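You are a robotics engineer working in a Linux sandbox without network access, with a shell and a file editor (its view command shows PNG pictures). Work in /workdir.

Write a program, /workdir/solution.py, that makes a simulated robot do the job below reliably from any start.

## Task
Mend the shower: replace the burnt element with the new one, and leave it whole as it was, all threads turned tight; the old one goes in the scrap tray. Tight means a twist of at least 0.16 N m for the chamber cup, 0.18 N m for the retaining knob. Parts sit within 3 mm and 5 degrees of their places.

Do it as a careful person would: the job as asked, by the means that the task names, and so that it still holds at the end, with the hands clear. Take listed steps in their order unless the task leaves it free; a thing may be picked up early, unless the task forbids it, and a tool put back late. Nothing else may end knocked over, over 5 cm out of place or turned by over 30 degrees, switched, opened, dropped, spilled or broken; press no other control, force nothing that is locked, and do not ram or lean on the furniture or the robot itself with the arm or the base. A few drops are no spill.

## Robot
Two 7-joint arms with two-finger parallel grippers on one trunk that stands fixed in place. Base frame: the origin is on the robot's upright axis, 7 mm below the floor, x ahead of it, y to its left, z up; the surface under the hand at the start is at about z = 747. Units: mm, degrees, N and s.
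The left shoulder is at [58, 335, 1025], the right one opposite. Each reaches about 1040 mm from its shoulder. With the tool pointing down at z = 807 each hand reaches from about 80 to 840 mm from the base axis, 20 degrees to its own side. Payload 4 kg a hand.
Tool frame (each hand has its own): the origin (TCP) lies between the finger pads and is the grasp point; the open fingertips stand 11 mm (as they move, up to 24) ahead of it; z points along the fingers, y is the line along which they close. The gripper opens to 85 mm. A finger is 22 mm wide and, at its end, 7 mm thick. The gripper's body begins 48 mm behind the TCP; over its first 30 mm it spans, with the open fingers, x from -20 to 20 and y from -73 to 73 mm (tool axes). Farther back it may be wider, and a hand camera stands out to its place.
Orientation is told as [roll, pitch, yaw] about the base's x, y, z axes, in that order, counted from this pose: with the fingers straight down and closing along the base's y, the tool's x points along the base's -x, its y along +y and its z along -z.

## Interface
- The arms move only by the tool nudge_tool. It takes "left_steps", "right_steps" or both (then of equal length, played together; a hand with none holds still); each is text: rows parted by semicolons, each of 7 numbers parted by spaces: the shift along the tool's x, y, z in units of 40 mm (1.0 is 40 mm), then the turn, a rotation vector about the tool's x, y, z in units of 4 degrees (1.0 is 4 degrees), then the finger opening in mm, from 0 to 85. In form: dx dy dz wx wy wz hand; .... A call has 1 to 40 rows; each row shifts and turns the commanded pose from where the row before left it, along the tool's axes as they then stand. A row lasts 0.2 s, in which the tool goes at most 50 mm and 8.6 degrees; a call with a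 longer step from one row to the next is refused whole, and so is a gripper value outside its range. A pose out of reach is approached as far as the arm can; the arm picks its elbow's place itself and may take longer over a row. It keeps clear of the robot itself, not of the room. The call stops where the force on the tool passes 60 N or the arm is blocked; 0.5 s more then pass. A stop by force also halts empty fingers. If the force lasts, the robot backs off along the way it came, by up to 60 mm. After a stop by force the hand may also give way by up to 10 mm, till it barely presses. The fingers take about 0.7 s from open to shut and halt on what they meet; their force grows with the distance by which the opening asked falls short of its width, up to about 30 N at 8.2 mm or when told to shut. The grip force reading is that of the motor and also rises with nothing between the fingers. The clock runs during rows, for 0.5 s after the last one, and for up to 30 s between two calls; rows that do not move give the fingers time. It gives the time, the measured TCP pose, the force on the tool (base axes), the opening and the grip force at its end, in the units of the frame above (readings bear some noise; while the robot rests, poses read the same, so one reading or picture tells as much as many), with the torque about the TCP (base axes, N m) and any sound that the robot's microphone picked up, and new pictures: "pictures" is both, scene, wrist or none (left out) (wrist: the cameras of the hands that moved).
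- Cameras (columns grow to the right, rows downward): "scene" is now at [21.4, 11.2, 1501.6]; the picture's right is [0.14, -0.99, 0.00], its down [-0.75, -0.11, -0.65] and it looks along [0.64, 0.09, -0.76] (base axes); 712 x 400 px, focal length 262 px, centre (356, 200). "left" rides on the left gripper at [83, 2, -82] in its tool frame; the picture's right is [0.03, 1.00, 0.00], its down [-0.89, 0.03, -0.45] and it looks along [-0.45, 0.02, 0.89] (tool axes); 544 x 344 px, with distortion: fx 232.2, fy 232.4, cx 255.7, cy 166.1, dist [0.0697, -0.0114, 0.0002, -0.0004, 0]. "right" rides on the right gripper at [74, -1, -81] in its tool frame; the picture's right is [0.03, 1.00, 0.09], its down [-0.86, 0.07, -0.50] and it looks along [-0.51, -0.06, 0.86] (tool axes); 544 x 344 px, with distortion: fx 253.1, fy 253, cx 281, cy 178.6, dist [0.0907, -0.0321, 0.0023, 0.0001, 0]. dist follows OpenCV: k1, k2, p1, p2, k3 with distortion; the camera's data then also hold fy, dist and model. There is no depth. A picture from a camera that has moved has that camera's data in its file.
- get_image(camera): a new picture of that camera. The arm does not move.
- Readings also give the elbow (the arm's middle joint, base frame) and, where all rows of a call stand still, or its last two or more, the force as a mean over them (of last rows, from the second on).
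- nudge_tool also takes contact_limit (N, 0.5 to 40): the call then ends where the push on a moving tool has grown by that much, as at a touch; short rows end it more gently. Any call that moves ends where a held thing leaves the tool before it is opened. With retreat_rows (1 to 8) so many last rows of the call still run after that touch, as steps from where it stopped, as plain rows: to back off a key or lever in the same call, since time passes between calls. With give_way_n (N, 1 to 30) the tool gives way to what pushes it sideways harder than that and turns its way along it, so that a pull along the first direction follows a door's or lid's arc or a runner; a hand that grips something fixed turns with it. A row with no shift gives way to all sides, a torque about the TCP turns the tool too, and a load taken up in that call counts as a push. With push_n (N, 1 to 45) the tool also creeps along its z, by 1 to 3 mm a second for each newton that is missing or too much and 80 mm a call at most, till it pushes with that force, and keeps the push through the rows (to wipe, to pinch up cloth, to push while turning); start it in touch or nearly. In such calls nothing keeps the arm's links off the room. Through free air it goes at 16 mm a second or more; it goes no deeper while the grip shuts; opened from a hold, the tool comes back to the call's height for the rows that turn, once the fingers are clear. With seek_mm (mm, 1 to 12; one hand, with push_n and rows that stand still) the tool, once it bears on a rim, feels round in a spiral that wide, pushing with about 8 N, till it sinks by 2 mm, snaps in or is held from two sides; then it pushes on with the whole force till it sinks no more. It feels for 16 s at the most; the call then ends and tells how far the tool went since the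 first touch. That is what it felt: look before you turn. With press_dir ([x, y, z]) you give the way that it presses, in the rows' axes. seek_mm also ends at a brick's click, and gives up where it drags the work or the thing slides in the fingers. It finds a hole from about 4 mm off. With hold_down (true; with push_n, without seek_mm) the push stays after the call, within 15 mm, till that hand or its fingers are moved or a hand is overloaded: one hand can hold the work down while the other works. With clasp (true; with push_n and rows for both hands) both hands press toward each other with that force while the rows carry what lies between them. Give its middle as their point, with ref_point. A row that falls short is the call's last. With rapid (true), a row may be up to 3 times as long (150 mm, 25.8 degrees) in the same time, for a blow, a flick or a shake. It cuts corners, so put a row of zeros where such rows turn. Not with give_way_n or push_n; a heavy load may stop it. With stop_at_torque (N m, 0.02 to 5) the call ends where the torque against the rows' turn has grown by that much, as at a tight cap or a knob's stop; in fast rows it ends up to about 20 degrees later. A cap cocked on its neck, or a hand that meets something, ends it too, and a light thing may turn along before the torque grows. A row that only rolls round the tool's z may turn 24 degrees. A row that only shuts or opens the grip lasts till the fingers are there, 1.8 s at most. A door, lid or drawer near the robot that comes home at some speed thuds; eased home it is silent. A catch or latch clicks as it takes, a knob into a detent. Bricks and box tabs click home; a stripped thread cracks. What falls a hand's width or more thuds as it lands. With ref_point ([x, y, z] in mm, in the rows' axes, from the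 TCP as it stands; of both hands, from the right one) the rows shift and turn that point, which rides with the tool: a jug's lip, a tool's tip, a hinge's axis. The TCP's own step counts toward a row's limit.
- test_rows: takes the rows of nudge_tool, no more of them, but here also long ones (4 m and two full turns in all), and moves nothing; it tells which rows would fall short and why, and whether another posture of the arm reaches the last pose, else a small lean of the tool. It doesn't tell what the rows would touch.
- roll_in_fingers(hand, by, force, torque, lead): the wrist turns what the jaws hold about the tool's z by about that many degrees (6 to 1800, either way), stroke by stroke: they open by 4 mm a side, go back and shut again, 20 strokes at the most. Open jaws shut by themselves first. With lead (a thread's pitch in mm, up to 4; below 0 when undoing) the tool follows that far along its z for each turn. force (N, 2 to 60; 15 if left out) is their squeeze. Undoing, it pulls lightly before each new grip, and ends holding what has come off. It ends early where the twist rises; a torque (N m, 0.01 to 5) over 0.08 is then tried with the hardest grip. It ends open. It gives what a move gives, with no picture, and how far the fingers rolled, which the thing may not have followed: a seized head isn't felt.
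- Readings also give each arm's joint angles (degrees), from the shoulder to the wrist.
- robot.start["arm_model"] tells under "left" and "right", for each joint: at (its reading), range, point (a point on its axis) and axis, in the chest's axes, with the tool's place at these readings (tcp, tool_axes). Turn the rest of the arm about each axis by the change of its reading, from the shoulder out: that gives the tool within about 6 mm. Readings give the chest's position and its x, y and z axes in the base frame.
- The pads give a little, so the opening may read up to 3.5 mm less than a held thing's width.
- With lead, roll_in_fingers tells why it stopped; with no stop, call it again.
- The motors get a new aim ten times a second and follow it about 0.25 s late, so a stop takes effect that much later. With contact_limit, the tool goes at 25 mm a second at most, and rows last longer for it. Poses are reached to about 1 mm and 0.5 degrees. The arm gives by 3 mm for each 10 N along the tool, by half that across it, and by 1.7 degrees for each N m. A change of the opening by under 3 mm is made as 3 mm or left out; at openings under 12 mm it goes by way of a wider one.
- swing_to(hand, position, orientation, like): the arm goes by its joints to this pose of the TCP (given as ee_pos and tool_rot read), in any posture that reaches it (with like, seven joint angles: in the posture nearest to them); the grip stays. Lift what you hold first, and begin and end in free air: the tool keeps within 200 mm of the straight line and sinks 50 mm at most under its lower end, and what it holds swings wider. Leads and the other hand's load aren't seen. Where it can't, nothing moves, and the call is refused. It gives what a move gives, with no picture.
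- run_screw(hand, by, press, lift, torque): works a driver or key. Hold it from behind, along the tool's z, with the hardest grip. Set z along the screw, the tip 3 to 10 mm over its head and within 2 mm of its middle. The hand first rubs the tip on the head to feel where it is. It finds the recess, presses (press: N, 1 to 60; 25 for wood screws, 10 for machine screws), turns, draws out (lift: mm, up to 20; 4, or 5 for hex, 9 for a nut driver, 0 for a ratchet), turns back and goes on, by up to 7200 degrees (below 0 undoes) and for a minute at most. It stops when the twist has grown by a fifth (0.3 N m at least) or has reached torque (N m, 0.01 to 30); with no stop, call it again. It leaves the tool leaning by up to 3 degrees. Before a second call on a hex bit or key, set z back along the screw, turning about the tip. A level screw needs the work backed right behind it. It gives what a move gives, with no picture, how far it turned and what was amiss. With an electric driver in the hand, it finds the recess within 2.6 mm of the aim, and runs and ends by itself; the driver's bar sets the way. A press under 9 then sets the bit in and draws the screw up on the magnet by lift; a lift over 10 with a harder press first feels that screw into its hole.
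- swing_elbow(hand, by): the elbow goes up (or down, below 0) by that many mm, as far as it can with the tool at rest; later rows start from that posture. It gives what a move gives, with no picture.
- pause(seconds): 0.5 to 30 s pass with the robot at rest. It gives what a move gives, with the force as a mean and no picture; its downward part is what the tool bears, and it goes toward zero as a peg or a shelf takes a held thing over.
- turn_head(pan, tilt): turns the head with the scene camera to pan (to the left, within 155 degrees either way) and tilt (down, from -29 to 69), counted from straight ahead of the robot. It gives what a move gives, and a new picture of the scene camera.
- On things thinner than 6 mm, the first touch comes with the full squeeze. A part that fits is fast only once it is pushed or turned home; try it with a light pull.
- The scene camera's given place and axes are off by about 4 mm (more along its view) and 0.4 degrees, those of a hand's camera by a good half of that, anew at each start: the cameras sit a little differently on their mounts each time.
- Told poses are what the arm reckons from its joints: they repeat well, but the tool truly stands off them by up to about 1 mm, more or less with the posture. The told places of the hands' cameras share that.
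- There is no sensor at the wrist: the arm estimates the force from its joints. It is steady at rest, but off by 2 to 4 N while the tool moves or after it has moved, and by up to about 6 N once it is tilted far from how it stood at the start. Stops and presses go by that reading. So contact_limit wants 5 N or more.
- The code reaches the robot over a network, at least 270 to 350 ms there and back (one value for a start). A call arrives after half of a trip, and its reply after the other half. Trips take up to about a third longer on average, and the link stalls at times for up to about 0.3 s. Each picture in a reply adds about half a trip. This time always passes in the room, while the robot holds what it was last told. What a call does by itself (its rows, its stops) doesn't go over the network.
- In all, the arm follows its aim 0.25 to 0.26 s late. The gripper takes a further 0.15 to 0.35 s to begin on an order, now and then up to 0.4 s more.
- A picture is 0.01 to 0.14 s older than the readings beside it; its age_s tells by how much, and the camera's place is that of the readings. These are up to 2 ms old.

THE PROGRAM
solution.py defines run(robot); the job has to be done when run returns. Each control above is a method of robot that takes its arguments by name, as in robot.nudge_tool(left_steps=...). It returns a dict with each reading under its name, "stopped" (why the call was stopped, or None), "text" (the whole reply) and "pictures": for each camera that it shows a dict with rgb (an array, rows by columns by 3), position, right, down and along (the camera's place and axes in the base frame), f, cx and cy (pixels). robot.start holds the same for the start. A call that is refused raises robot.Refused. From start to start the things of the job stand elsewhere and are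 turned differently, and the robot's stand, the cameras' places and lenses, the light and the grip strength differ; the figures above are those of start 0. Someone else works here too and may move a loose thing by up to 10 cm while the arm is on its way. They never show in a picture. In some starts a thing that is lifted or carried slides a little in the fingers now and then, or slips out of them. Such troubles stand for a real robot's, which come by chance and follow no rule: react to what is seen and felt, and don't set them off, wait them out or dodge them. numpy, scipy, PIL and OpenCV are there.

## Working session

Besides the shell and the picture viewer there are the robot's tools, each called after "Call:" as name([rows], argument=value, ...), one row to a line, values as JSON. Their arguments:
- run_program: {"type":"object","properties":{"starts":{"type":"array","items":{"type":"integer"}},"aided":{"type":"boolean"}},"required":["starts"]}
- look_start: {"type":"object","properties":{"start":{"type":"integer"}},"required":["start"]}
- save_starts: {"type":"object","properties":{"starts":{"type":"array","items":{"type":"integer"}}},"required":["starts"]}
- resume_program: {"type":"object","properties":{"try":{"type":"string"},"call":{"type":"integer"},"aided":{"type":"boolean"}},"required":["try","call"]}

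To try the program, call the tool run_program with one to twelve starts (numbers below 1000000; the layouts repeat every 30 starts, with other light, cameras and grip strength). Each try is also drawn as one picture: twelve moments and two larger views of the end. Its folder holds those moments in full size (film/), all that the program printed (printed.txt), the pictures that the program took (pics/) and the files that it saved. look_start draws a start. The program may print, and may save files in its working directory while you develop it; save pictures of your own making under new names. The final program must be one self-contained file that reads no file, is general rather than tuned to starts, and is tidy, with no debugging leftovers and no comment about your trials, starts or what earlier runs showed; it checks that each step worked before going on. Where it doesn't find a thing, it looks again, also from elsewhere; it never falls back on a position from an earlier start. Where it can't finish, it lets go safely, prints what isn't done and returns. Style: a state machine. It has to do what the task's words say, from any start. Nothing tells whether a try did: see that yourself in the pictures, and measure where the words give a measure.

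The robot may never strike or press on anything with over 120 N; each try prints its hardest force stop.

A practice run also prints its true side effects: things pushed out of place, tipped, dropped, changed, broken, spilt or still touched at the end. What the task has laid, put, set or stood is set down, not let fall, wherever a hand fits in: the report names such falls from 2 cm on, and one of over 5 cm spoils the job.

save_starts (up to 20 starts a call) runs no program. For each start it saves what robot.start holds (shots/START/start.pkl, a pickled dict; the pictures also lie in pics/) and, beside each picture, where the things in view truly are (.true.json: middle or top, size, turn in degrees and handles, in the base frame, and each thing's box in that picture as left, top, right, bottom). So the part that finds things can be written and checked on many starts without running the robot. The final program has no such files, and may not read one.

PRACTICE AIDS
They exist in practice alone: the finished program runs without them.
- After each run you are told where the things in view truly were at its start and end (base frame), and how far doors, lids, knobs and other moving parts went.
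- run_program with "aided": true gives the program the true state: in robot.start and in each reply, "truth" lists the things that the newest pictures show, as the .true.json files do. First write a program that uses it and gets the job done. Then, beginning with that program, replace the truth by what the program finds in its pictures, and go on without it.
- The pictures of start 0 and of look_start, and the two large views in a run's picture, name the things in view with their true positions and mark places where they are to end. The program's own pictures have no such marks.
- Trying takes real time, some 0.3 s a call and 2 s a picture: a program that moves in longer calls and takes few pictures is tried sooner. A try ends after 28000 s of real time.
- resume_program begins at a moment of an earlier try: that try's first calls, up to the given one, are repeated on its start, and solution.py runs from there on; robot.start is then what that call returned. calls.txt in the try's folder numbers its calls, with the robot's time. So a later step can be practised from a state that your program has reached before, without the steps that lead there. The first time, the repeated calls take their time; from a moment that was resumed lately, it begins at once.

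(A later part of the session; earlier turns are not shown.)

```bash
        self.travel(self.leant(pose.shifted(Z * 15) @ self.held.inverse()))
        self.check_hold()
        tool = self.leant(pose @ self.held.inverse())
        self.go(tool.shifted(Z * 12))
        if not self.feel(tool.shifted(-Z * 16)) or self.pose.p[2] > tool.p[2] + 9:
            raise Setback(f"the {part.name} did not come to rest where it should")
        dbg('set_down', part.name, 'dz %.1f' % (self.pose.p[2] - tool.p[2]))  #dbg
        self.let_go()

    def let_go(self):
        self.load = None
        self.set_fingers(self.width + 20)
        self.go(self.aim.shifted(Z * 35), step=15)

    def slanted_grips(self, part):
        """Fingertip grips on a part that lies or stands on its head, as (tool pose, width)."""
        axis = part.pose.axis
        ring = part.handle if axis[2] > -0.7 else part.shape.rings[0]
        middle = part.pose.out(Z * (ring.low + ring.high) / 2)
        across = [unit(np.cross(Z, axis))] if axis[2] > -0.7 else [heading(a) for a in range(0, 180, 30)]
        lines = [(middle, line, 2 * ring.radius, 0.55 * ring.radius) for line in across]
        if abs(axis[2]) < 0.5 and part.shape.height < 60:
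            lines += [(part.middle, axis, part.shape.height, depth) for depth in (6, 0, -5)]
        for point, line, width, depth in lines:
            for slant in (45, -35, 35, -45, 0, 20, -20):
                for closing in (line, -line):
                    down = unit(closing * closing[2] - Z)
                    axes = np.c_[np.cross(closing, down), closing, down] @ turn(Y * slant)
                    yield Pose(point - axes @ [-3 * np.sign(slant), 0, fingertip(width) - depth], axes), width

    def turn_up(self, part, margin):
        """Stand the part up if it can be gripped for that; else lay it down where it can."""
        grips = [(tool, width) for tool, width in self.slanted_grips(part) if self.is_easy(tool)
                 and min(self.room(tool, margin, width + more, part) for more in (0, 20)) > 1]
        plans = [(tool, width, Z) for tool, width in grips if tool.axis @ part.pose.axis < -0.45]
        for tool, width in sorted(grips, key=lambda grip: round(grip[0].axis[2], 1)):
            lying = part.pose.axis if part.pose.axis[2] > -0.7 else -tool.axis
            plans.append((tool, width, unit(level(lying))))
        for tool, width, axis in plans:
            if self.placings(part, tool.inverse() @ part.pose, turn_onto(part.pose.axis, axis) @ part.pose.R):
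                dbg('turn_up', 'width %.0f' % width, 'tool axis', tool.axis, 'x', tool.R[:, 0], 'goal', axis, np.round(self.posture(tool)))  #dbg
                self.reach_round(tool, width)
                self.shut_on(part, width)
                self.hold(part)
                self.put_aside(axis)
                return
        raise Setback(f"the {part.name} lies where it can't be gripped")

    def stand_up(self, part, margin=6.0, expected=True):
        """Find the part, and leave it standing upright."""
        for _ in range(5):
            self.find(part, expected)
            if part.upright:
                return
            self.turn_up(part, margin)
            expected = True
        raise Setback(f"the {part.name} won't stand up")

    # ---- work on the shower

    def lean_for(self, point):
        return angle_between(self.leant(self.stance(point)).axis, -Z)

    def lift_off(self, part, lean=0.0):
        """Grip a part that sits on the shower unthreaded, and draw it off."""
        self.reach_round(self.stance(part.grip_point) @ Pose(np.zeros(3), turn(Y * lean)), part.width)
        self.shut_on(part, part.width)
        self.hold(part)
        self.draw_up(self.cleared(self.aim, 6).p[2] - self.aim.p[2])

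    def draw_up(self, by):
        if self.feel(self.aim.shifted(Z * by), SAFE_PULL, 3.0):
            self.load.mounted, self.load = True, None
            raise Setback("the part does not come off the shower with a light pull")

    def regrip(self, part, height, roll, opening):
        """Let go of a part on its thread, roll back and grip it again."""
        point = level(self.shower.p) + Z * height
        self.go(Pose(point, self.aim.R))
        self.set_fingers(part.width + 14)
        self.roll(roll - self.roll_of(self.aim))
        self.go(self.stance(point, roll))
        self.set_fingers(opening)

    def unscrew(self, part):
        """Undo the part stroke by stroke, until a light pull lifts it."""
        self.reach_round(self.stance(part.grip_point, ROLL), part.width)
        self.shut_on(part, part.width)
        for _ in range(14):
            self.roll(-2 * ROLL, -1.8, step=15)
            height = self.pose.p[2]
            self.feel(self.aim.shifted(Z * 9), step=1.2)
            dbg('unscrew', 'h %.1f rise %.1f' % (height - part.grip_point[2], self.pose.p[2] - height))  #dbg
            if self.pose.p[2] > height + 6:
                part.pose = part.pose.shifted(Z * (self.pose.p[2] - part.grip_point[2]))
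                self.hold(part)
                return
            self.regrip(part, height, ROLL, 0)
        raise Setback(f"the {part.name} does not come off its thread")

    def over_seat(self):
        return (self.pose @ self.held).p[2] - self.shower.p[2] - self.load.seat

    def offer(self, roll):
        """Lower the load onto the shower's axis until it has found its way in."""
        part = self.load

        def tool(over, aside=0 * X):
            foot = self.shower.p + Z * (part.seat + over) + aside
            pose = Pose(foot) @ self.held.inverse()
            return pose.turned(turn(Z * (self.roll_of(pose) - roll)), foot)

        clear = 7 - self.room(tool(0))
        self.travel(tool(clear + 8))
        self.check_hold()
        self.go(tool(clear + 8), tool(clear), step=5)
        nudges = [0 * X] + [heading(137.5 * k) * 0.9 * np.sqrt(k) for k in range(1, 14)]
        for aside in nudges:
            self.go(tool(self.over_seat() + 2), tool(self.over_seat() + 2, aside))
            self.feel(tool(-4, aside))
            dbg('offer', part.name, 'over %.1f' % self.over_seat(), 'foot off', level((self.pose @ self.held).p - self.shower.p), self.heard)  #dbg
            if self.over_seat() < part.entry:
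                return
        self.go(tool(clear))
        raise Setback(f"the {part.name} does not find its way in")

    def screw_down(self, part):
        """Run the gripped part down its thread and turn it tight. Returns the twist measured."""
        gentle = self.width - 4
        self.set_fingers(gentle)
        for _ in range(int(part.turns * 180 / ROLL) + 9):
            feed = part.pitch * ROLL / 180 + 0.6
            snug = self.roll(ROLL - self.roll_of(self.aim), feed, step=12, stop_at_torque=SNUG)
            dbg('screw', snug, 'z %.1f roll %.0f' % (self.pose.p[2] - self.shower.p[2] - part.seat - part.handle.high + 1, self.roll_of(self.pose)), self.reading("ft_torque")[2], self.reading("ft_force"))  #dbg
            self.regrip(part, self.pose.p[2], -ROLL, 0 if snug else gentle)
            if snug:
                twist = self.tighten()
                if twist > TIGHT:
                    return twist
                self.set_fingers(gentle)
        raise Setback(f"the {part.name} does not get tight")

    def tighten(self):
        """Turn on in small steps until the twist, read at rest, is enough. Returns the last twist."""
        unloaded = max(self.reading("ft_torque")[2], 0.0)
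        for _ in range(20):
            self.roll(2.0)
            twist = self.reading("ft_torque")[2] - unloaded
            dbg('twist %.2f (%.2f)' % (twist, unloaded))  #dbg
            if twist > TIGHT:
                break
        return twist


E
cat > src/80_job.py <<'E'
# ---------------------------------------------------------------- the job

class Repair:
    """The state machine. Each state does one step, checks it, and returns the next state."""

    TRIES = 5
    HEAD_TURNS = ((0, 52), (12, 46), (-12, 58), (25, 52), (-25, 52))

    def __init__(self, robot):
        self.robot, self.bench = robot, Bench()
        self.parts = self.bench.parts
        self.hands = [Hand(robot, side, self.bench) for side in ("left", "right")]
        self.setbacks = Counter()
        self.scale = 1.0
        self.aside = []         # what has been taken off the shower, in that order
        self.undone = ["take the burnt element out and put it in the scrap tray",
                       "fit the new element", "leave the shower closed and tight"]

    def run(self):
        state = self.look_around
        while state:
            dbg_state(state.__name__, self)  #dbg
            try:
                state = state()
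            except (Setback, self.robot.Refused) as trouble:
                print(f"{state.__name__}: {trouble}")
                self.setbacks[state] += 1
                self.free_hands()
                if self.setbacks[state] >= self.TRIES:
                    state = None
        self.withdraw()
        print("Not done: " + "; ".join(self.undone) if self.undone else "The shower is mended.")

    # ---- states

    def look_around(self):
        """Find the mat, the shower and the tray, and let each hand measure the shower."""
        tries = self.setbacks[self.look_around]
        for hand in self.hands:
            hand.swing_home()
        scene = self.scene(tries)
        self.bench.see_mat(scene, ROUGH_HEIGHT)
        shower = spot(scene, SHOWER, level_ground(ROUGH_HEIGHT))
        if not shower:
            raise Setback("the shower is not in view")
        self.map_bench(scene, Pose(shower.p), 0.0)
        for hand in self.hands:
            views = self.use(hand).survey()
        self.scale = np.mean([hand.scale for hand in self.hands])
        seen = fit([scene], SHOWER.scaled(self.scale), Pose(shower.p), 10, 0, reaches=(3, 2, 2)).pose
        rays = [unit(pose.out(Z * PLATE_SEAT) - scene.camera.p) for pose in (seen, hand.shower)]
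        scene.camera = scene.camera.turned(turn_onto(*rays), scene.camera.p)
        self.bench.see_mat(scene, hand.shower.p[2])
        self.map_bench(scene, hand.shower, stand_direction(views, hand.shower, self.scale))
        return self.stand_new_element

    def stand_new_element(self):
        """Find the new element and stand it on its foot, ready to be taken."""
        known = "new element" in self.parts
        across_from_tray = Pose(2 * self.bench.shower.p - self.bench.tray.pose.p)
        part = self.parts.setdefault("new element", Part("new element", self.scale, across_from_tray))
        self.use(self.nearest(part.pose.p)).stand_up(part, self.margin(self.stand_new_element), known)
        return self.open_shower

    def open_shower(self):
        """Take off what is on top and put it aside, until the burnt element shows."""
        hand = self.use(self.nearest(self.bench.shower.p))
        top = hand.see_shower() or "cup"
        if top == "burnt element" and "cover" not in self.parts and self.parts["plate"].mounted:
            self.join_cover()
        stack = [self.parts[name] for name in ("cover", "knob", "plate", "cup") if name in self.parts]
        if top == "burnt element":
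            self.aside = stack
            for part in stack:
                part.mounted = False
            return self.scrap_burnt_element
        part = self.parts.get(top, stack[0])
        part.mount(hand.shower)
        if part.pitch:
            hand.unscrew(part)
            hand.draw_up(BURNT.height * self.scale)
            if part.name == "knob" and self.plate_came_along(hand):
                hand.hold(self.join_cover())
        else:
            hand.lift_off(part)
        hand.put_aside()
        return self.open_shower

    def scrap_burnt_element(self):
        """Pull the burnt element and set it down in the tray."""
        hand, part = self.use(self.nearest(self.bench.tray.pose.p)), self.parts["burnt element"]
        if hand.see_shower() == part.name:
            part.mount(hand.shower)
            hand.lift_off(part, hand.lean_for(part.grip_point + Z * 30))
        else:
            hand.stand_up(part, self.margin(self.scrap_burnt_element))
            hand.take(part)
        self.see_tray(hand)
        tray = self.bench.tray
        floor = level(tray.pose.p) + Z * tray.floor
        poses = [Pose(floor, turn(Z * yaw)) for yaw in range(0, 360, 15)]

        def awkward(pose):
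            wanted = pose.shifted(Z * 15) @ hand.held.inverse()
            tool = hand.leant(wanted)
            return (hand.room(tool) < 0, not hand.is_easy(tool), hand.room(tool, 30) < -20,
                    20 * angle_between(tool.axis, wanted.axis) + abs(hand.roll_of(tool)))

        hand.set_down(min(poses, key=awkward))
        return self.check_tray

    def check_tray(self):
        hand, part = self.use(self.nearest(self.bench.tray.pose.p)), self.parts["burnt element"]
        view = self.see_tray(hand)
        pose = spot(view, part.shape, self.bench.ground_for(part), part.pose)
        if pose:
            part.pose = pose
        else:
            hand.find(part)
        if self.bench.tray.gap(part.middle) > -8:
            self.setbacks[self.scrap_burnt_element] += 1
            return self.scrap_burnt_element
        self.undone.pop(0)
        return self.fit_new_element

    def fit_new_element(self):
        """Push the new element into the socket, and feel that it is home."""
        part = self.parts["new element"]
        hand = self.use(self.nearest(part.pose.p))
        hand.see_shower()
        top = hand.shower.out(Z * (part.seat + part.shape.height))
        lean = hand.lean_for(top + Z * 35)
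        if part.mounted:
            hand.lift_off(part, lean)
            hand.put_aside()
        hand.stand_up(part, self.margin(self.fit_new_element))
        hand.take(part, lean)
        hand.heard = ""
        hand.offer(0.0)
        hand.feel(hand.aim.shifted(-Z * 14), 0.7 * PUSH_HOME, 1.0)
        dbg('pushed', 'over %.1f' % hand.over_seat(), hand.heard)  #dbg
        hand.let_go()
        part.mount(hand.shower)
        proud = hand.touch(top, PUSH_HOME if "snap" not in hand.heard else 12) - top[2]
        if proud > (2.0 if "snap" in hand.heard else 0.7):
            raise Setback(f"the new element stands {proud:.1f} mm proud of its seat")
        self.undone.pop(0)
        return self.close_shower

    def close_shower(self):
        """Put back the last thing taken off, turn it tight, and feel that it sits at its height."""
        hand, part = self.use(self.nearest(self.bench.shower.p)), self.aside[-1]
        hand.see_shower()
        if part.mounted:
            hand.unscrew(part)
            hand.draw_up(BURNT.height * self.scale)
            hand.put_aside()
        hand.stand_up(part, self.margin(self.close_shower))
        hand.take(part)
        hand.offer(-ROLL if part.pitch else 0.0)
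        hand.load = None
        part.mount(hand.shower)
        if part.pitch:
            twist = hand.screw_down(part)
            print(f"The {part.name} took a twist of {twist:.2f} N m.")
        hand.let_go()
        if part.pitch:
            top = part.pose.out(Z * part.shape.height)
            proud = hand.touch(top) - top[2]
            if abs(proud) > 1.8:
                raise Setback(f"the {part.name} is tight {proud:.1f} mm off its seat")
        self.aside.pop()
        return self.close_shower if self.aside else self.check_shower

    def check_shower(self):
        if self.use(self.nearest(self.bench.shower.p)).see_shower() != "knob":
            raise Setback("the shower does not look whole")
        self.undone.pop(0)
        return None

    # ---- helpers

    def nearest(self, point):
        return min(self.hands, key=lambda hand: length(point - hand.shoulder))

    def use(self, hand):
        """The hand, once the other one is out of its way."""
        for other in self.hands:
            if other is not hand:
                other.go_home()
        return hand

    def margin(self, state):
        """How far the fingers keep from edges when picking; more after each setback."""
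        return 6.0 + 5.0 * (self.setbacks[state] % 3)

    def scene(self, tries=0):
        pan, tilt = self.HEAD_TURNS[tries % len(self.HEAD_TURNS)]
        return View(self.robot.turn_head(pan=pan, tilt=tilt)["pictures"]["scene"])

    def map_bench(self, scene, shower, direction):
        self.bench.set_shower(shower, self.scale, direction)
        self.bench.see_leaflet(scene)
        if not self.bench.see_tray(scene):
            raise Setback("the scrap tray is not in view")
        for name in ("burnt element", "cup", "plate", "knob"):
            self.parts[name] = Part(name, self.scale, shower)
            self.parts[name].mount(shower)
        dbg('bench', shower.p, direction, 'mat', self.bench.mat.pose.p, self.bench.mat.half, 'leaflet gap %.0f' % self.bench.leaflet.gap(shower.p), self.bench.leaflet.half, truth('clamped shower body'))  #dbg

    def see_tray(self, hand):
        """Look at the tray from close by, as it may have been moved. Returns the view."""
        for tries in range(3):
            view = hand.look_over(self.bench.tray.pose.p, 130)
            if self.bench.see_tray(view):
                return view
            hand.go_home()
            self.bench.see_tray(self.scene(tries))
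        raise Setback("the scrap tray is not in view")

    def cover_pose(self):
        return self.parts["knob"].pose @ Pose(Z * (CUP_SEAT - KNOB_SEAT) * self.scale)

    def plate_came_along(self, hand):
        """Undoing the knob may undo the cup's thread instead; then the spray holes hang under the knob."""
        found = fit([hand.look()], COVER.scaled(self.scale), self.cover_pose(), (2, 2, 6), 2, reaches=(14, 8, 4, 2, 2))
        dbg('came along', found.holes, found.pose.p - self.cover_pose().p)  #dbg
        return found.holes > 20

    def join_cover(self):
        self.parts["cover"] = Part("cover", self.scale, self.cover_pose())
        for name in ("cup", "plate", "knob"):
            del self.parts[name]
        return self.parts["cover"]

    def free_hands(self):
        """After a setback: set down what is held, open the fingers and back off upward."""
        for hand in self.hands:
            for step in ([hand.put_aside] if hand.load else []) + [hand.let_go]:
                try:
                    step()
                except (Setback, self.robot.Refused) as trouble:
                    print(f"freeing the {hand.side} hand: {trouble}")

    def withdraw(self):
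        for hand in self.hands:
            try:
                hand.go_home()
            except (Setback, self.robot.Refused) as trouble:
                print(f"withdrawing the {hand.side} hand: {trouble}")


def run(robot):
    robot = DevRobot(robot)  #dbg
    Repair(robot).run()
    dbg_end()  #dbg
E
cat > dev/hooks.py <<'E'


# ---- dev hooks
import pickle as _pickle, time as _time, builtins as _b
np.set_printoptions(precision=2, suppress=True, linewidth=250)
_S = dict(t=0.0, n=0, truth={}, log=None, notes=[])
_NAMES = {'knob': 'retaining knob', 'plate': 'spray plate', 'cup': 'chamber cup', 'cover': 'retaining knob'}
def dbg(*a):
    if _S['log'] is None: _S['log'] = open('log.txt', 'w')
    _b.print('[%d %.0f]' % (_S['n'], _S['t']), *a, file=_S['log'], flush=True)
def print(*a):
    dbg('PRINT', *a); _b.print(*a)
def truth(name):
    t = _S['truth'].get(_NAMES.get(name, name))
    if not t: return ''
    return 'T:%s yaw %s tilt %s z %s size %s' % (t.get('centre', t.get('top')), t.get('yaw'), t.get('tilt'), t.get('foot_top_z'), t['size'][0])
def dbg_state(name, job): dbg('STATE', name)
def dbg_end(): dbg('END'); _b.print('t=%.0f calls=%d' % (_S['t'], _S['n']))
class DevRobot:
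    def __init__(s, robot):
        s._r = robot; s.start = robot.start; s.Refused = robot.Refused
        s._f = None if getattr(robot, 'replay', False) else open('rec.pkl', 'wb')
        s._save('start', {}, robot.start)
    def _save(s, name, kw, res):
        if not s._f: return
        r = dict(res)
        r['pictures'] = {c: {**p, 'rgb': cv2.imencode('.png', p['rgb'])[1]} for c, p in (res.get('pictures') or {}).items()}
        _pickle.dump((name, kw, r), s._f); s._f.flush()
    def __getattr__(s, name):
        def call(**kw):
            res = getattr(s._r, name)(**kw)
            _S['n'] += 1; _S['t'] = res.get('time_s', _S['t'])
            s._save(name, kw, res)
            if res.get('pictures') and 'truth' in res: _S['truth'] = {t['name']: t for t in res['truth']}
            h = kw.get('hand') or ('left' if 'left_steps' in kw else 'right' if 'right_steps' in kw else None)
            if h:
                rows = kw.get(h + '_steps', '').split(';')
                opt = {k: v for k, v in kw.items() if not k.endswith('_steps') and k not in ('hand', 'like', 'position', 'orientation')}
                extra = [l[:150] for l in res['text'].split('\n') if not l.startswith(('left_', 'right_', 'time_s', 'chest', 'head', 'stopped')) and 'joints allow' not in l]
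                st = res['stopped'] or ''
                st = 'CONTACT' if 'as much as was asked' in st else 'TORQUE' if 'torque grew' in st else st
                dbg('  .', name[:5], h[0], len(rows), opt or '', 'p', res[h + '_ee_pos'], 'r', res[h + '_tool_rot'], 'F', res[h + '_ft_force'], 'Tz', res[h + '_ft_torque'][2], 'w', res[h + '_gripper_width'], res[h + '_finger_force'], 'j', [round(j) for j in res[h + '_joint angles']], st, *extra)
            else: dbg('  .', name, kw)
            return res
        return call
E
cat > dev/build.py <<'E'
import sys, glob, os
os.chdir('/workdir')
text = ''.join(open(f).read().strip('\n') + '\n\n\n' for f in sorted(glob.glob('src/[0-9]*.py'))).rstrip('\n') + '\n'
if 'final' in sys.argv:
    text = ''.join(l for l in text.splitlines(True) if not l.rstrip().endswith('#dbg'))
else:
    text += open('dev/hooks.py').read()
    for extra in sys.argv[1:]: text += open(extra).read()
compile(text, 'solution.py', 'exec')
open('solution.py', 'w').write(text)
print(len(text.splitlines()), 'lines')
E
python3 - <<'E'
p='/workdir/src/60_arm.py'; s=open(p).read()
s=s.replace('''            raise Setback(f"the {self.side} arm {stopped}")
        self.aim = self.pose
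''','''            raise Setback(f"the {self.side} arm {stopped}")
        dbg('   track', self.pose.p - self.aim.p, turn_vector(self.pose.R @ self.aim.R.T))  #dbg
''')
s=s.replace('''            self.note(self.robot.swing_elbow(hand=self.side, by=150))
            self.aim = self.pose
''','''            self.note(self.robot.swing_elbow(hand=self.side, by=150))
        if length(self.pose.p - self.aim.p) > 2 or angle_between(self.pose.axis, self.aim.axis) > 1:
            dbg('RESYNC')  #dbg
            self.aim = self.pose
''')
s=s.replace('''like=self.posture(self.home)))
        self.aim = self.pose''','''like=self.posture(self.home)))
        self.aim = self.home''')
open(p,'w').write(s)
p='/workdir/dev/off.py'; s=open(p).read()
s=s.replace("np.set_printoptions","exec(open('dev/hooks.py').read()); _S['log'] = open(os.devnull, 'w')\nnp.set_printoptions").replace("white=(1, 1, 1)","white=None")
open(p,'w').write(s)
E
cat > /tmp/sc.py <<'E'
exec(open('/workdir/dev/off.py').read())
FX=pickle.load(open('dev/fix.pkl','rb')); EL=pickle.load(open('dev/el.pkl','rb'))
ims=[]
def rect(im,v,b,z,k,col):
    c=b.pose.out(np.array([[1,1,0],[1,-1,0],[-1,-1,0],[-1,1,0],[1,1,0]])*[*b.half,0]); c[:,2]=z
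    pts=np.vstack([np.linspace(c[i],c[i+1],80) for i in range(4)])
    for u in v.project(pts): cv2.circle(im,tuple(((np.clip(u,-99,9999)+.5)*k-.5).round().astype(int)),1,col,-1)
for d in sorted(glob.glob('runs/015_*')):
    t0=time.time()
    scene=load(d+'/s0.pkl'); b=Bench(); b.see_mat(scene,750.)
    sh=spot(scene,SHOWER,level_ground(750.))
    p,R,s=FX[d[-2:],'right']; fix=Pose(p,R); s=EL[d[-2:]][2]
    k=scene.T['retaining knob']; true=Pose([*k['centre'][:2],k['foot_top_z'][1]-SHOWER.height*s])
    seen = fit([scene], SHOWER.scaled(s), Pose(sh.p), 10, 0, reaches=(3, 2, 2)).pose
    rays = [unit(pose.out(Z * PLATE_SEAT) - scene.camera.p) for pose in (seen, true)]
    scene.camera = scene.camera.turned(turn_onto(*rays), scene.camera.p)
    vs=[load(f'{d}/right{i}.pkl',fix) for i in range(4)]
    g=spot(vs[0],SHOWER,level_ground(750.))
    dr=stand_direction(vs,true,s)
    b.see_mat(scene,true.p[2]); b.set_shower(true,s,dr); b.see_leaflet(scene); ok=b.see_tray(scene)
    pixels, paints = cover_pixels(vs[0], SHOWER.scaled(s), true)
    white = np.percentile(sample(vs[0].rgb, pixels[paints == "white"]), 20, axis=0) / 0.86
    tr=scene.T['scrap tray']
    print(d[-2:],sh.p-true.p,g.p-true.p,'dir',dr,scene.T['clamped shower body']['yaw']+90,'mat',b.mat.half,'leaf %.0f'%b.leaflet.gap(true.p),b.leaflet.half,'tray',b.tray.pose.p[:2]-tr.get('top',tr.get('centre'))[:2],b.tray.half,'%.1f'%(time.time()-t0))
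    part=Part('new element',s,None)
    for i in range(3):
        v=load(f'{d}/e{i}.pkl',fix,white); t0=time.time(); g=spot(v,part.shape,b.ground_for(part)); E=Pose(*EL[d[-2:]][:2])
        print('    el',g and g.p-E.p, g and '%.0f like %.2f'%(angle_between(g.axis,E.axis),likeness(v,part.shape,g)),'%.1fs'%(time.time()-t0),end='')
    print()
    v=load(f'{d}/e0.pkl',fix,white); im=np.ascontiguousarray(v.rgb.astype(np.uint8)[...,::-1])
    rect(im,v,b.mat,b.mat.top,1,(0,0,255)); rect(im,v,b.body[0],b.body[0].top,1,(0,255,255)); rect(im,v,b.body[1],b.body[1].top,1,(0,255,255)); ims.append(im)
    im=cv2.resize(scene.rgb.astype(np.uint8)[...,::-1],None,fx=2,fy=2)
    for bl,z in ((b.mat,b.mat.top),(b.leaflet,b.mat.top),(b.tray,b.tray.top)): rect(im,scene,bl,z,2,(0,255,255))
    ims.append(im[120:464,460:1004])
sheet(ims,4,size=450)
E
python3 /tmp/sc.py
```

```text
   TRUTH 'chamber cup',[650.0,-61.0,848.0],yaw: -115.0,'tilt': 0,[810.0,887.0]}
   TRUTH 'chamber cup',[650.0,-61.0,848.0],yaw: -115.0,'tilt': 0,[810.0,887.0]}
   TRUTH 'chamber cup',[650.0,-61.0,848.0],yaw: -122.0,'tilt': 0,[810.0,887.0]}
   TRUTH 'chamber cup',[650.0,-61.0,848.0],yaw: -122.0,'tilt': 0,[810.0,887.0]}
   TRUTH 'chamber cup',[650.0,-61.0,848.0],yaw: -122.0,'tilt': 0,[810.0,887.0]}
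   TRUTH 'chamber cup',[650.0,-61.0,848.0],yaw: -122.0,'tilt': 0,[810.0,887.0]}
   TRUTH 'chamber cup',[650.0,-61.0,848.0],yaw: -122.0,'tilt': 0,[810.0,887.0]}
   TRUTH 'chamber cup',[650.0,-61.0,848.0],yaw: -122.0,'tilt': 0,[810.0,887.0]}
[642.1] spin 300 p=[649.3,-60.8,894.2] r=[-0.3,0.0,54.5] F=[1.6,-0.4,1.9] T=[-0.28,0.46,0.01] w=31.3 g=31.5
   TRUTH 'retaining knob',[650.0,-61.0,884.0],yaw: 56.0,'tilt': 0,[871.0,898.0]}
--
[658.5] spin 300 p=[648.7,-61.2,895.6] r=[0.0,0.1,54.2] F=[0.9,-1.3,1.8] T=[-0.23,0.29,0.06] w=30.9 g=17.0
   TRUTH 'retaining knob',[650.0,-61.0,883.0],yaw: 116.0,'tilt': 0,[870.0,897.0]}
--
[675.8] spin 300 p=[649.4,-60.7,894.4] r=[0.0,0.1,54.4] F=[0.9,-0.8,-0.5] T=[-0.13,0.32,-0.06] w=30.9 g=17.5
   TRUTH 'retaining knob',[650.0,-61.0,882.0],yaw: 175.0,'tilt': 0,[869.0,896.0]}
--
[692.0] spin 300 p=[648.8,-61.1,893.2] r=[-0.1,0.1,54.6] F=[1.7,-1.0,2.3] T=[-0.08,0.36,0.03] w=31.3 g=17.4
   TRUTH 'retaining knob',[650.0,-61.0,881.0],yaw: -125.0,'tilt': 0,[868.0,895.0]}
--
[708.9] spin 300 p=[649.1,-60.8,891.1] r=[0.0,0.0,54.3] F=[0.9,0.2,1.4] T=[-0.26,0.18,-0.01] w=30.9 g=17.0
   TRUTH 'retaining knob',[650.0,-61.0,880.0],yaw: -64.0,'tilt': 0,[867.0,894.0]}
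--
[726.7] spin 300 p=[649.2,-61.0,889.9] r=[0.0,0.1,54.5] F=[1.5,-0.4,-0.4] T=[-0.17,0.2,-0.1] w=30.9 g=17.6
   TRUTH 'retaining knob',[650.0,-61.0,879.0],yaw: -5.0,'tilt': 0,[865.0,893.0]}
--
[743.0] spin 300 p=[649.4,-60.8,889.2] r=[0.2,-0.2,54.6] F=[1.0,4.0,2.7] T=[-0.47,0.27,-0.1] w=31.3 g=18.4
   TRUTH 'retaining knob',[650.0,-61.0,878.0],yaw: 55.0,'tilt': 0,[864.0,892.0]}
--
[755.9] spin 300 p=[649.0,-61.1,888.4] r=[-0.3,0.1,-58.0] F=[1.4,1.9,-2.1] T=[-0.4,0.15,-0.18] w=30.9 g=18.6 stop=stopped in row 5 (right hand): the torque grew by the amount asked; the commanded pose
       ['stopped in row 5 (right hand): the torque grew by the amount asked; the commanded pose is now the measured one']
   TRUTH 'retaining knob',[650.0,-61.0,878.0],yaw: 21.0,'tilt': 0,[864.0,892.0]}
   TRUTH 'retaining knob',[650.0,-61.0,878.0],yaw: 19.0,'tilt': 0,[864.0,892.0]}
   TRUTH 'retaining knob',[650.0,-61.0,878.0],yaw: 10.0,'tilt': 0,[864.0,892.0]}
   TRUTH 'retaining knob',[650.0,-61.0,878.0],yaw: 10.0,'tilt': 0,[864.0,892.0]}
   TRUTH 'retaining knob',[650.0,-61.0,878.0],yaw: 9.0,'tilt': 0,[864.0,892.0]}
   TRUTH 'retaining knob',[650.0,-61.0,878.0],yaw: 6.0,'tilt': 0,[864.0,892.0]}Traceback (most recent call last):
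  File "/tmp/sc.py", line 24, in <module>
    print(d[-2:],sh.p-true.p,g.p-true.p,'dir',dr,scene.T['clamped shower body']['yaw']+90,'mat',b.mat.half,'leaf %.0f'%b.leaflet.gap(true.p),b.leaflet.half,'tray',b.tray.pose.p[:2]-tr.get('top',tr.get('centre'))[:2],b.tray.half,'%.1f'%(time.time()-t0))
                                                 ~~~~~~~^^^^^^^^^^^^^^^^^^^^^^^
KeyError: 'clamped shower body'
```

View /workdir/pics/m.png

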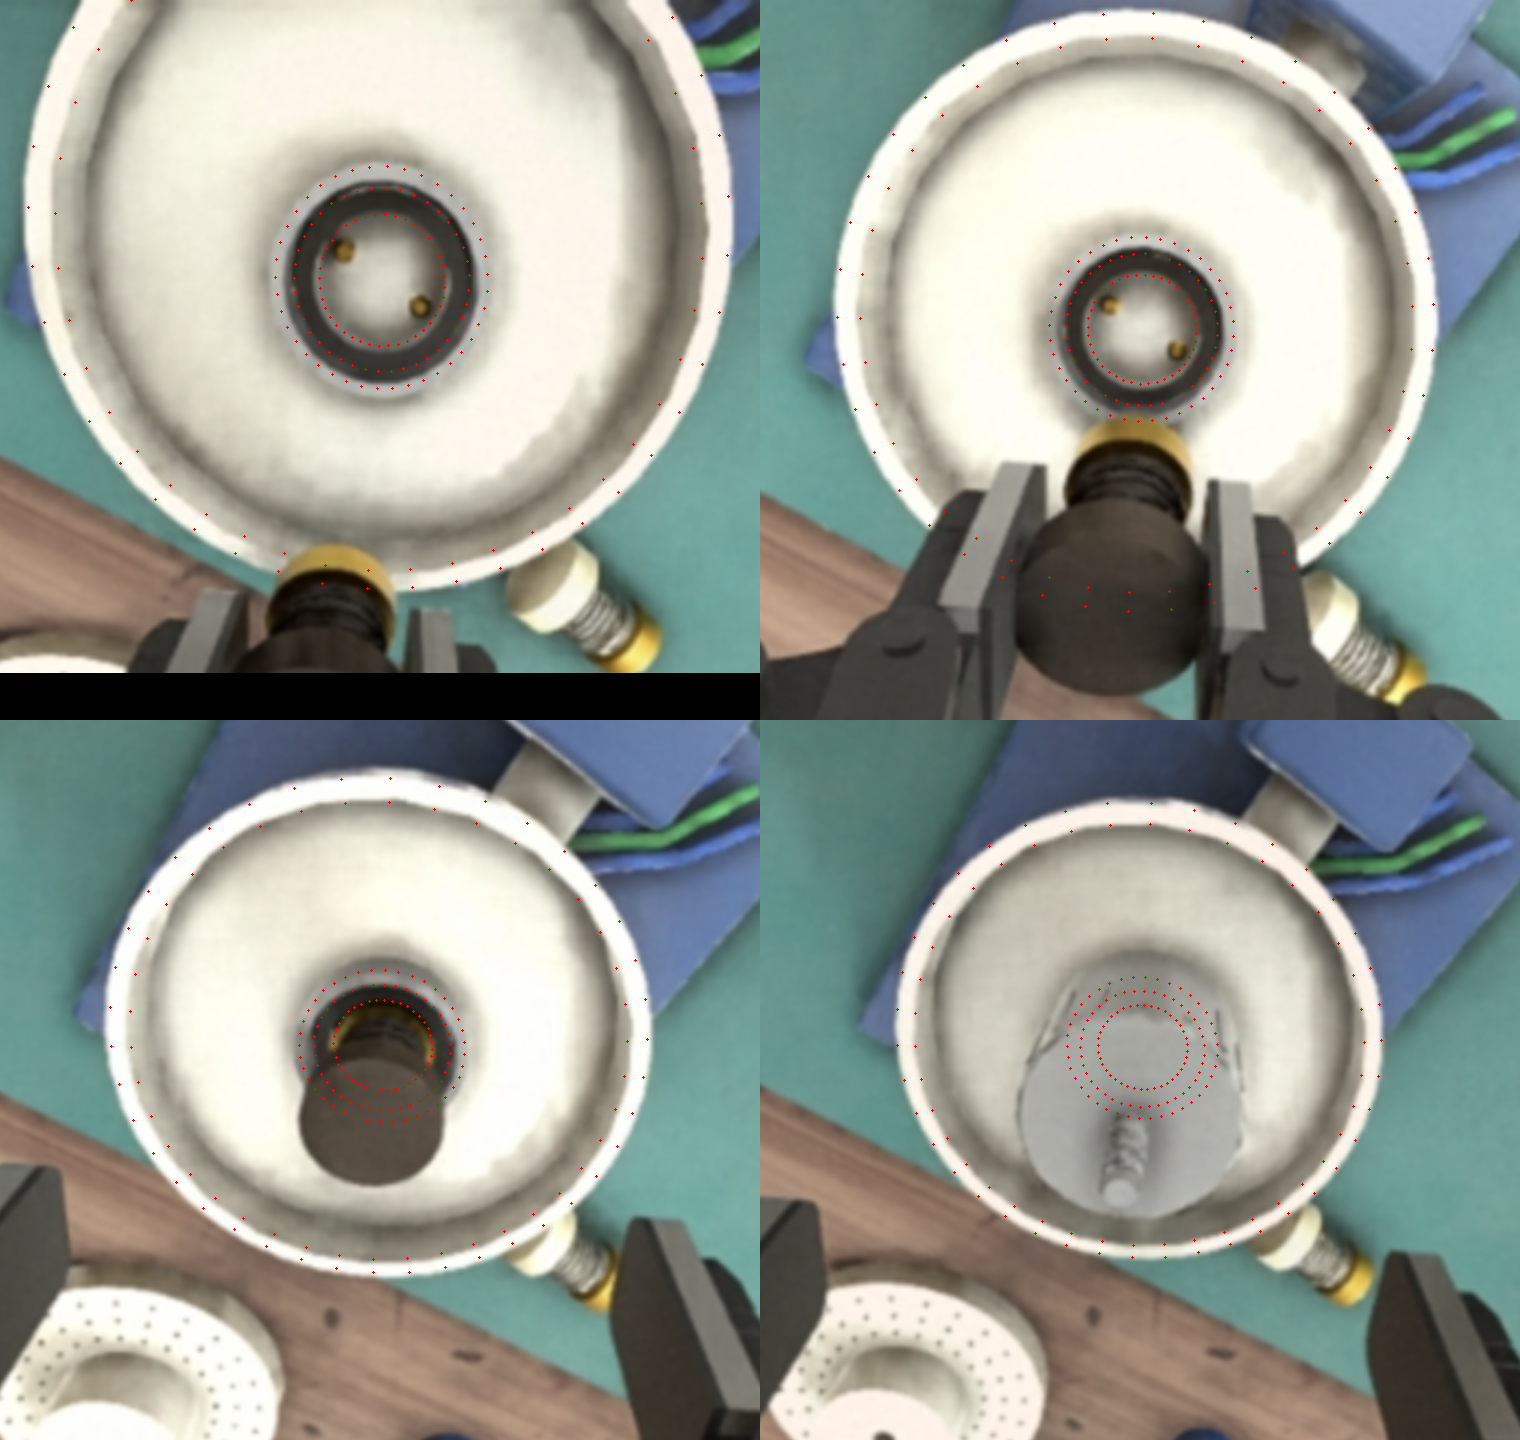

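```bash
cd /workdir && ls -la . src dev && cat /tmp/sc.py && wc -l src/*
```

```text
.:
total 48
drwxr-xr-x  8 agent agent 4096 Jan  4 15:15 .
drwxr-xr-x 22 root  root  4096 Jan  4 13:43 ..
drwxr-xr-x  2 agent agent 4096 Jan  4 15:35 dev
drwxr-xr-x  2 agent agent 4096 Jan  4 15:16 pics
drwxr-xr-x 36 agent agent 4096 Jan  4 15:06 runs
drwxr-xr-x 39 agent agent 4096 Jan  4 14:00 shots
-rw-r--r--  1 agent agent 9135 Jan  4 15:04 solution.py
drwxr-xr-x  2 agent agent 4096 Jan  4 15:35 src
drwxr-xr-x  3 agent agent 4096 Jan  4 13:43 start0

dev:
total 104
drwxr-xr-x 2 agent agent 4096 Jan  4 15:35 .
drwxr-xr-x 8 agent agent 4096 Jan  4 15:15 ..
-rw-r--r-- 1 agent agent  489 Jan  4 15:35 build.py
-rw-r--r-- 1 agent agent 1051 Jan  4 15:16 cal.py
-rw-r--r-- 1 agent agent 1218 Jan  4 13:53 e1.py
-rw-r--r-- 1 agent agent  602 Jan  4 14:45 e10.py
-rw-r--r-- 1 agent agent 1337 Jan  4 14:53 e11.py
-rw-r--r-- 1 agent agent 1741 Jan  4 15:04 e12.py
-rw-r--r-- 1 agent agent  690 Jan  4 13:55 e2.py
-rw-r--r-- 1 agent agent  710 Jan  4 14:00 e3.py
-rw-r--r-- 1 agent agent 1349 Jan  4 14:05 e4.py
-rw-r--r-- 1 agent agent 1276 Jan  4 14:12 e5.py
-rw-r--r-- 1 agent agent 2194 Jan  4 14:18 e6.py
-rw-r--r-- 1 agent agent  770 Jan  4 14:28 e7.py
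-rw-r--r-- 1 agent agent  837 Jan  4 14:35 e8.py
-rw-r--r-- 1 agent agent 1319 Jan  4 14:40 e9.py
-rw-r--r-- 1 agent agent 1862 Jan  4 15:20 el.pkl
-rw-r--r-- 1 agent agent 3904 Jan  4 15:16 fix.pkl
-rw-r--r-- 1 agent agent 2687 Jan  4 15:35 hooks.py
-rw-r--r-- 1 agent agent 1959 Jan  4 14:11 kin.py
-rwxr-xr-x 1 agent agent  154 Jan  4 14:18 lg.sh
-rw-r--r-- 1 agent agent 5435 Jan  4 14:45 lib0.py
-rw-r--r-- 1 agent agent  852 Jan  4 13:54 mont.py
-rw-r--r-- 1 agent agent 1776 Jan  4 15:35 off.py
-rw-r--r-- 1 agent agent  363 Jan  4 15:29 s4.pkl

src:
total 92
drwxr-xr-x 2 agent agent  4096 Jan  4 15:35 .
drwxr-xr-x 8 agent agent  4096 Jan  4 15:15 ..
-rw-r--r-- 1 agent agent  2814 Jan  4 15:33 10_head.py
-rw-r--r-- 1 agent agent  5013 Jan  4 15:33 20_shapes.py
-rw-r--r-- 1 agent agent 11431 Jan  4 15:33 30_vision.py
-rw-r--r-- 1 agent agent  4997 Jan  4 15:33 40_finding.py
-rw-r--r-- 1 agent agent  5909 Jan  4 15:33 50_bench.py
-rw-r--r-- 1 agent agent  9759 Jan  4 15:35 60_arm.py
-rw-r--r-- 1 agent agent 19374 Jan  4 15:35 70_skills.py
-rw-r--r-- 1 agent agent 11081 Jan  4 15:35 80_job.py
exec(open('/workdir/dev/off.py').read())
FX=pickle.load(open('dev/fix.pkl','rb')); EL=pickle.load(open('dev/el.pkl','rb'))
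ims=[]
def rect(im,v,b,z,k,col):
    c=b.pose.out(np.array([[1,1,0],[1,-1,0],[-1,-1,0],[-1,1,0],[1,1,0]])*[*b.half,0]); c[:,2]=z
    pts=np.vstack([np.linspace(c[i],c[i+1],80) for i in range(4)])
    for u in v.project(pts): cv2.circle(im,tuple(((np.clip(u,-99,9999)+.5)*k-.5).round().astype(int)),1,col,-1)
for d in sorted(glob.glob('runs/015_*')):
    t0=time.time()
    scene=load(d+'/s0.pkl'); b=Bench(); b.see_mat(scene,750.)
    sh=spot(scene,SHOWER,level_ground(750.))
    p,R,s=FX[d[-2:],'right']; fix=Pose(p,R); s=EL[d[-2:]][2]
    k=scene.T['retaining knob']; true=Pose([*k['centre'][:2],k['foot_top_z'][1]-SHOWER.height*s])
    seen = fit([scene], SHOWER.scaled(s), Pose(sh.p), 10, 0, reaches=(3, 2, 2)).pose
    rays = [unit(pose.out(Z * PLATE_SEAT) - scene.camera.p) for pose in (seen, true)]
    scene.camera = scene.camera.turned(turn_onto(*rays), scene.camera.p)
    vs=[load(f'{d}/right{i}.pkl',fix) for i in range(4)]
    g=spot(vs[0],SHOWER,level_ground(750.))
    dr=stand_direction(vs,true,s)
    b.see_mat(scene,true.p[2]); b.set_shower(true,s,dr); b.see_leaflet(scene); ok=b.see_tray(scene)
    pixels, paints = cover_pixels(vs[0], SHOWER.scaled(s), true)
    white = np.percentile(sample(vs[0].rgb, pixels[paints == "white"]), 20, axis=0) / 0.86
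    tr=scene.T['scrap tray']
    print(d[-2:],sh.p-true.p,g.p-true.p,'dir',dr,scene.T['clamped shower body']['yaw']+90,'mat',b.mat.half,'leaf %.0f'%b.leaflet.gap(true.p),b.leaflet.half,'tray',b.tray.pose.p[:2]-tr.get('top',tr.get('centre'))[:2],b.tray.half,'%.1f'%(time.time()-t0))
    part=Part('new element',s,None)
    for i in range(3):
        v=load(f'{d}/e{i}.pkl',fix,white); t0=time.time(); g=spot(v,part.shape,b.ground_for(part)); E=Pose(*EL[d[-2:]][:2])
        print('    el',g and g.p-E.p, g and '%.0f like %.2f'%(angle_between(g.axis,E.axis),likeness(v,part.shape,g)),'%.1fs'%(time.time()-t0),end='')
    print()
    v=load(f'{d}/e0.pkl',fix,white); im=np.ascontiguousarray(v.rgb.astype(np.uint8)[...,::-1])
    rect(im,v,b.mat,b.mat.top,1,(0,0,255)); rect(im,v,b.body[0],b.body[0].top,1,(0,255,255)); rect(im,v,b.body[1],b.body[1].top,1,(0,255,255)); ims.append(im)
    im=cv2.resize(scene.rgb.astype(np.uint8)[...,::-1],None,fx=2,fy=2)
    for bl,z in ((b.mat,b.mat.top),(b.leaflet,b.mat.top),(b.tray,b.tray.top)): rect(im,scene,bl,z,2,(0,255,255))
    ims.append(im[120:464,460:1004])
sheet(ims,4,size=450)
  110 src/10_head.py
  112 src/20_shapes.py
  224 src/30_vision.py
  104 src/40_finding.py
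  122 src/50_bench.py
  196 src/60_arm.py
  374 src/70_skills.py
  256 src/80_job.py
 1498 total
```

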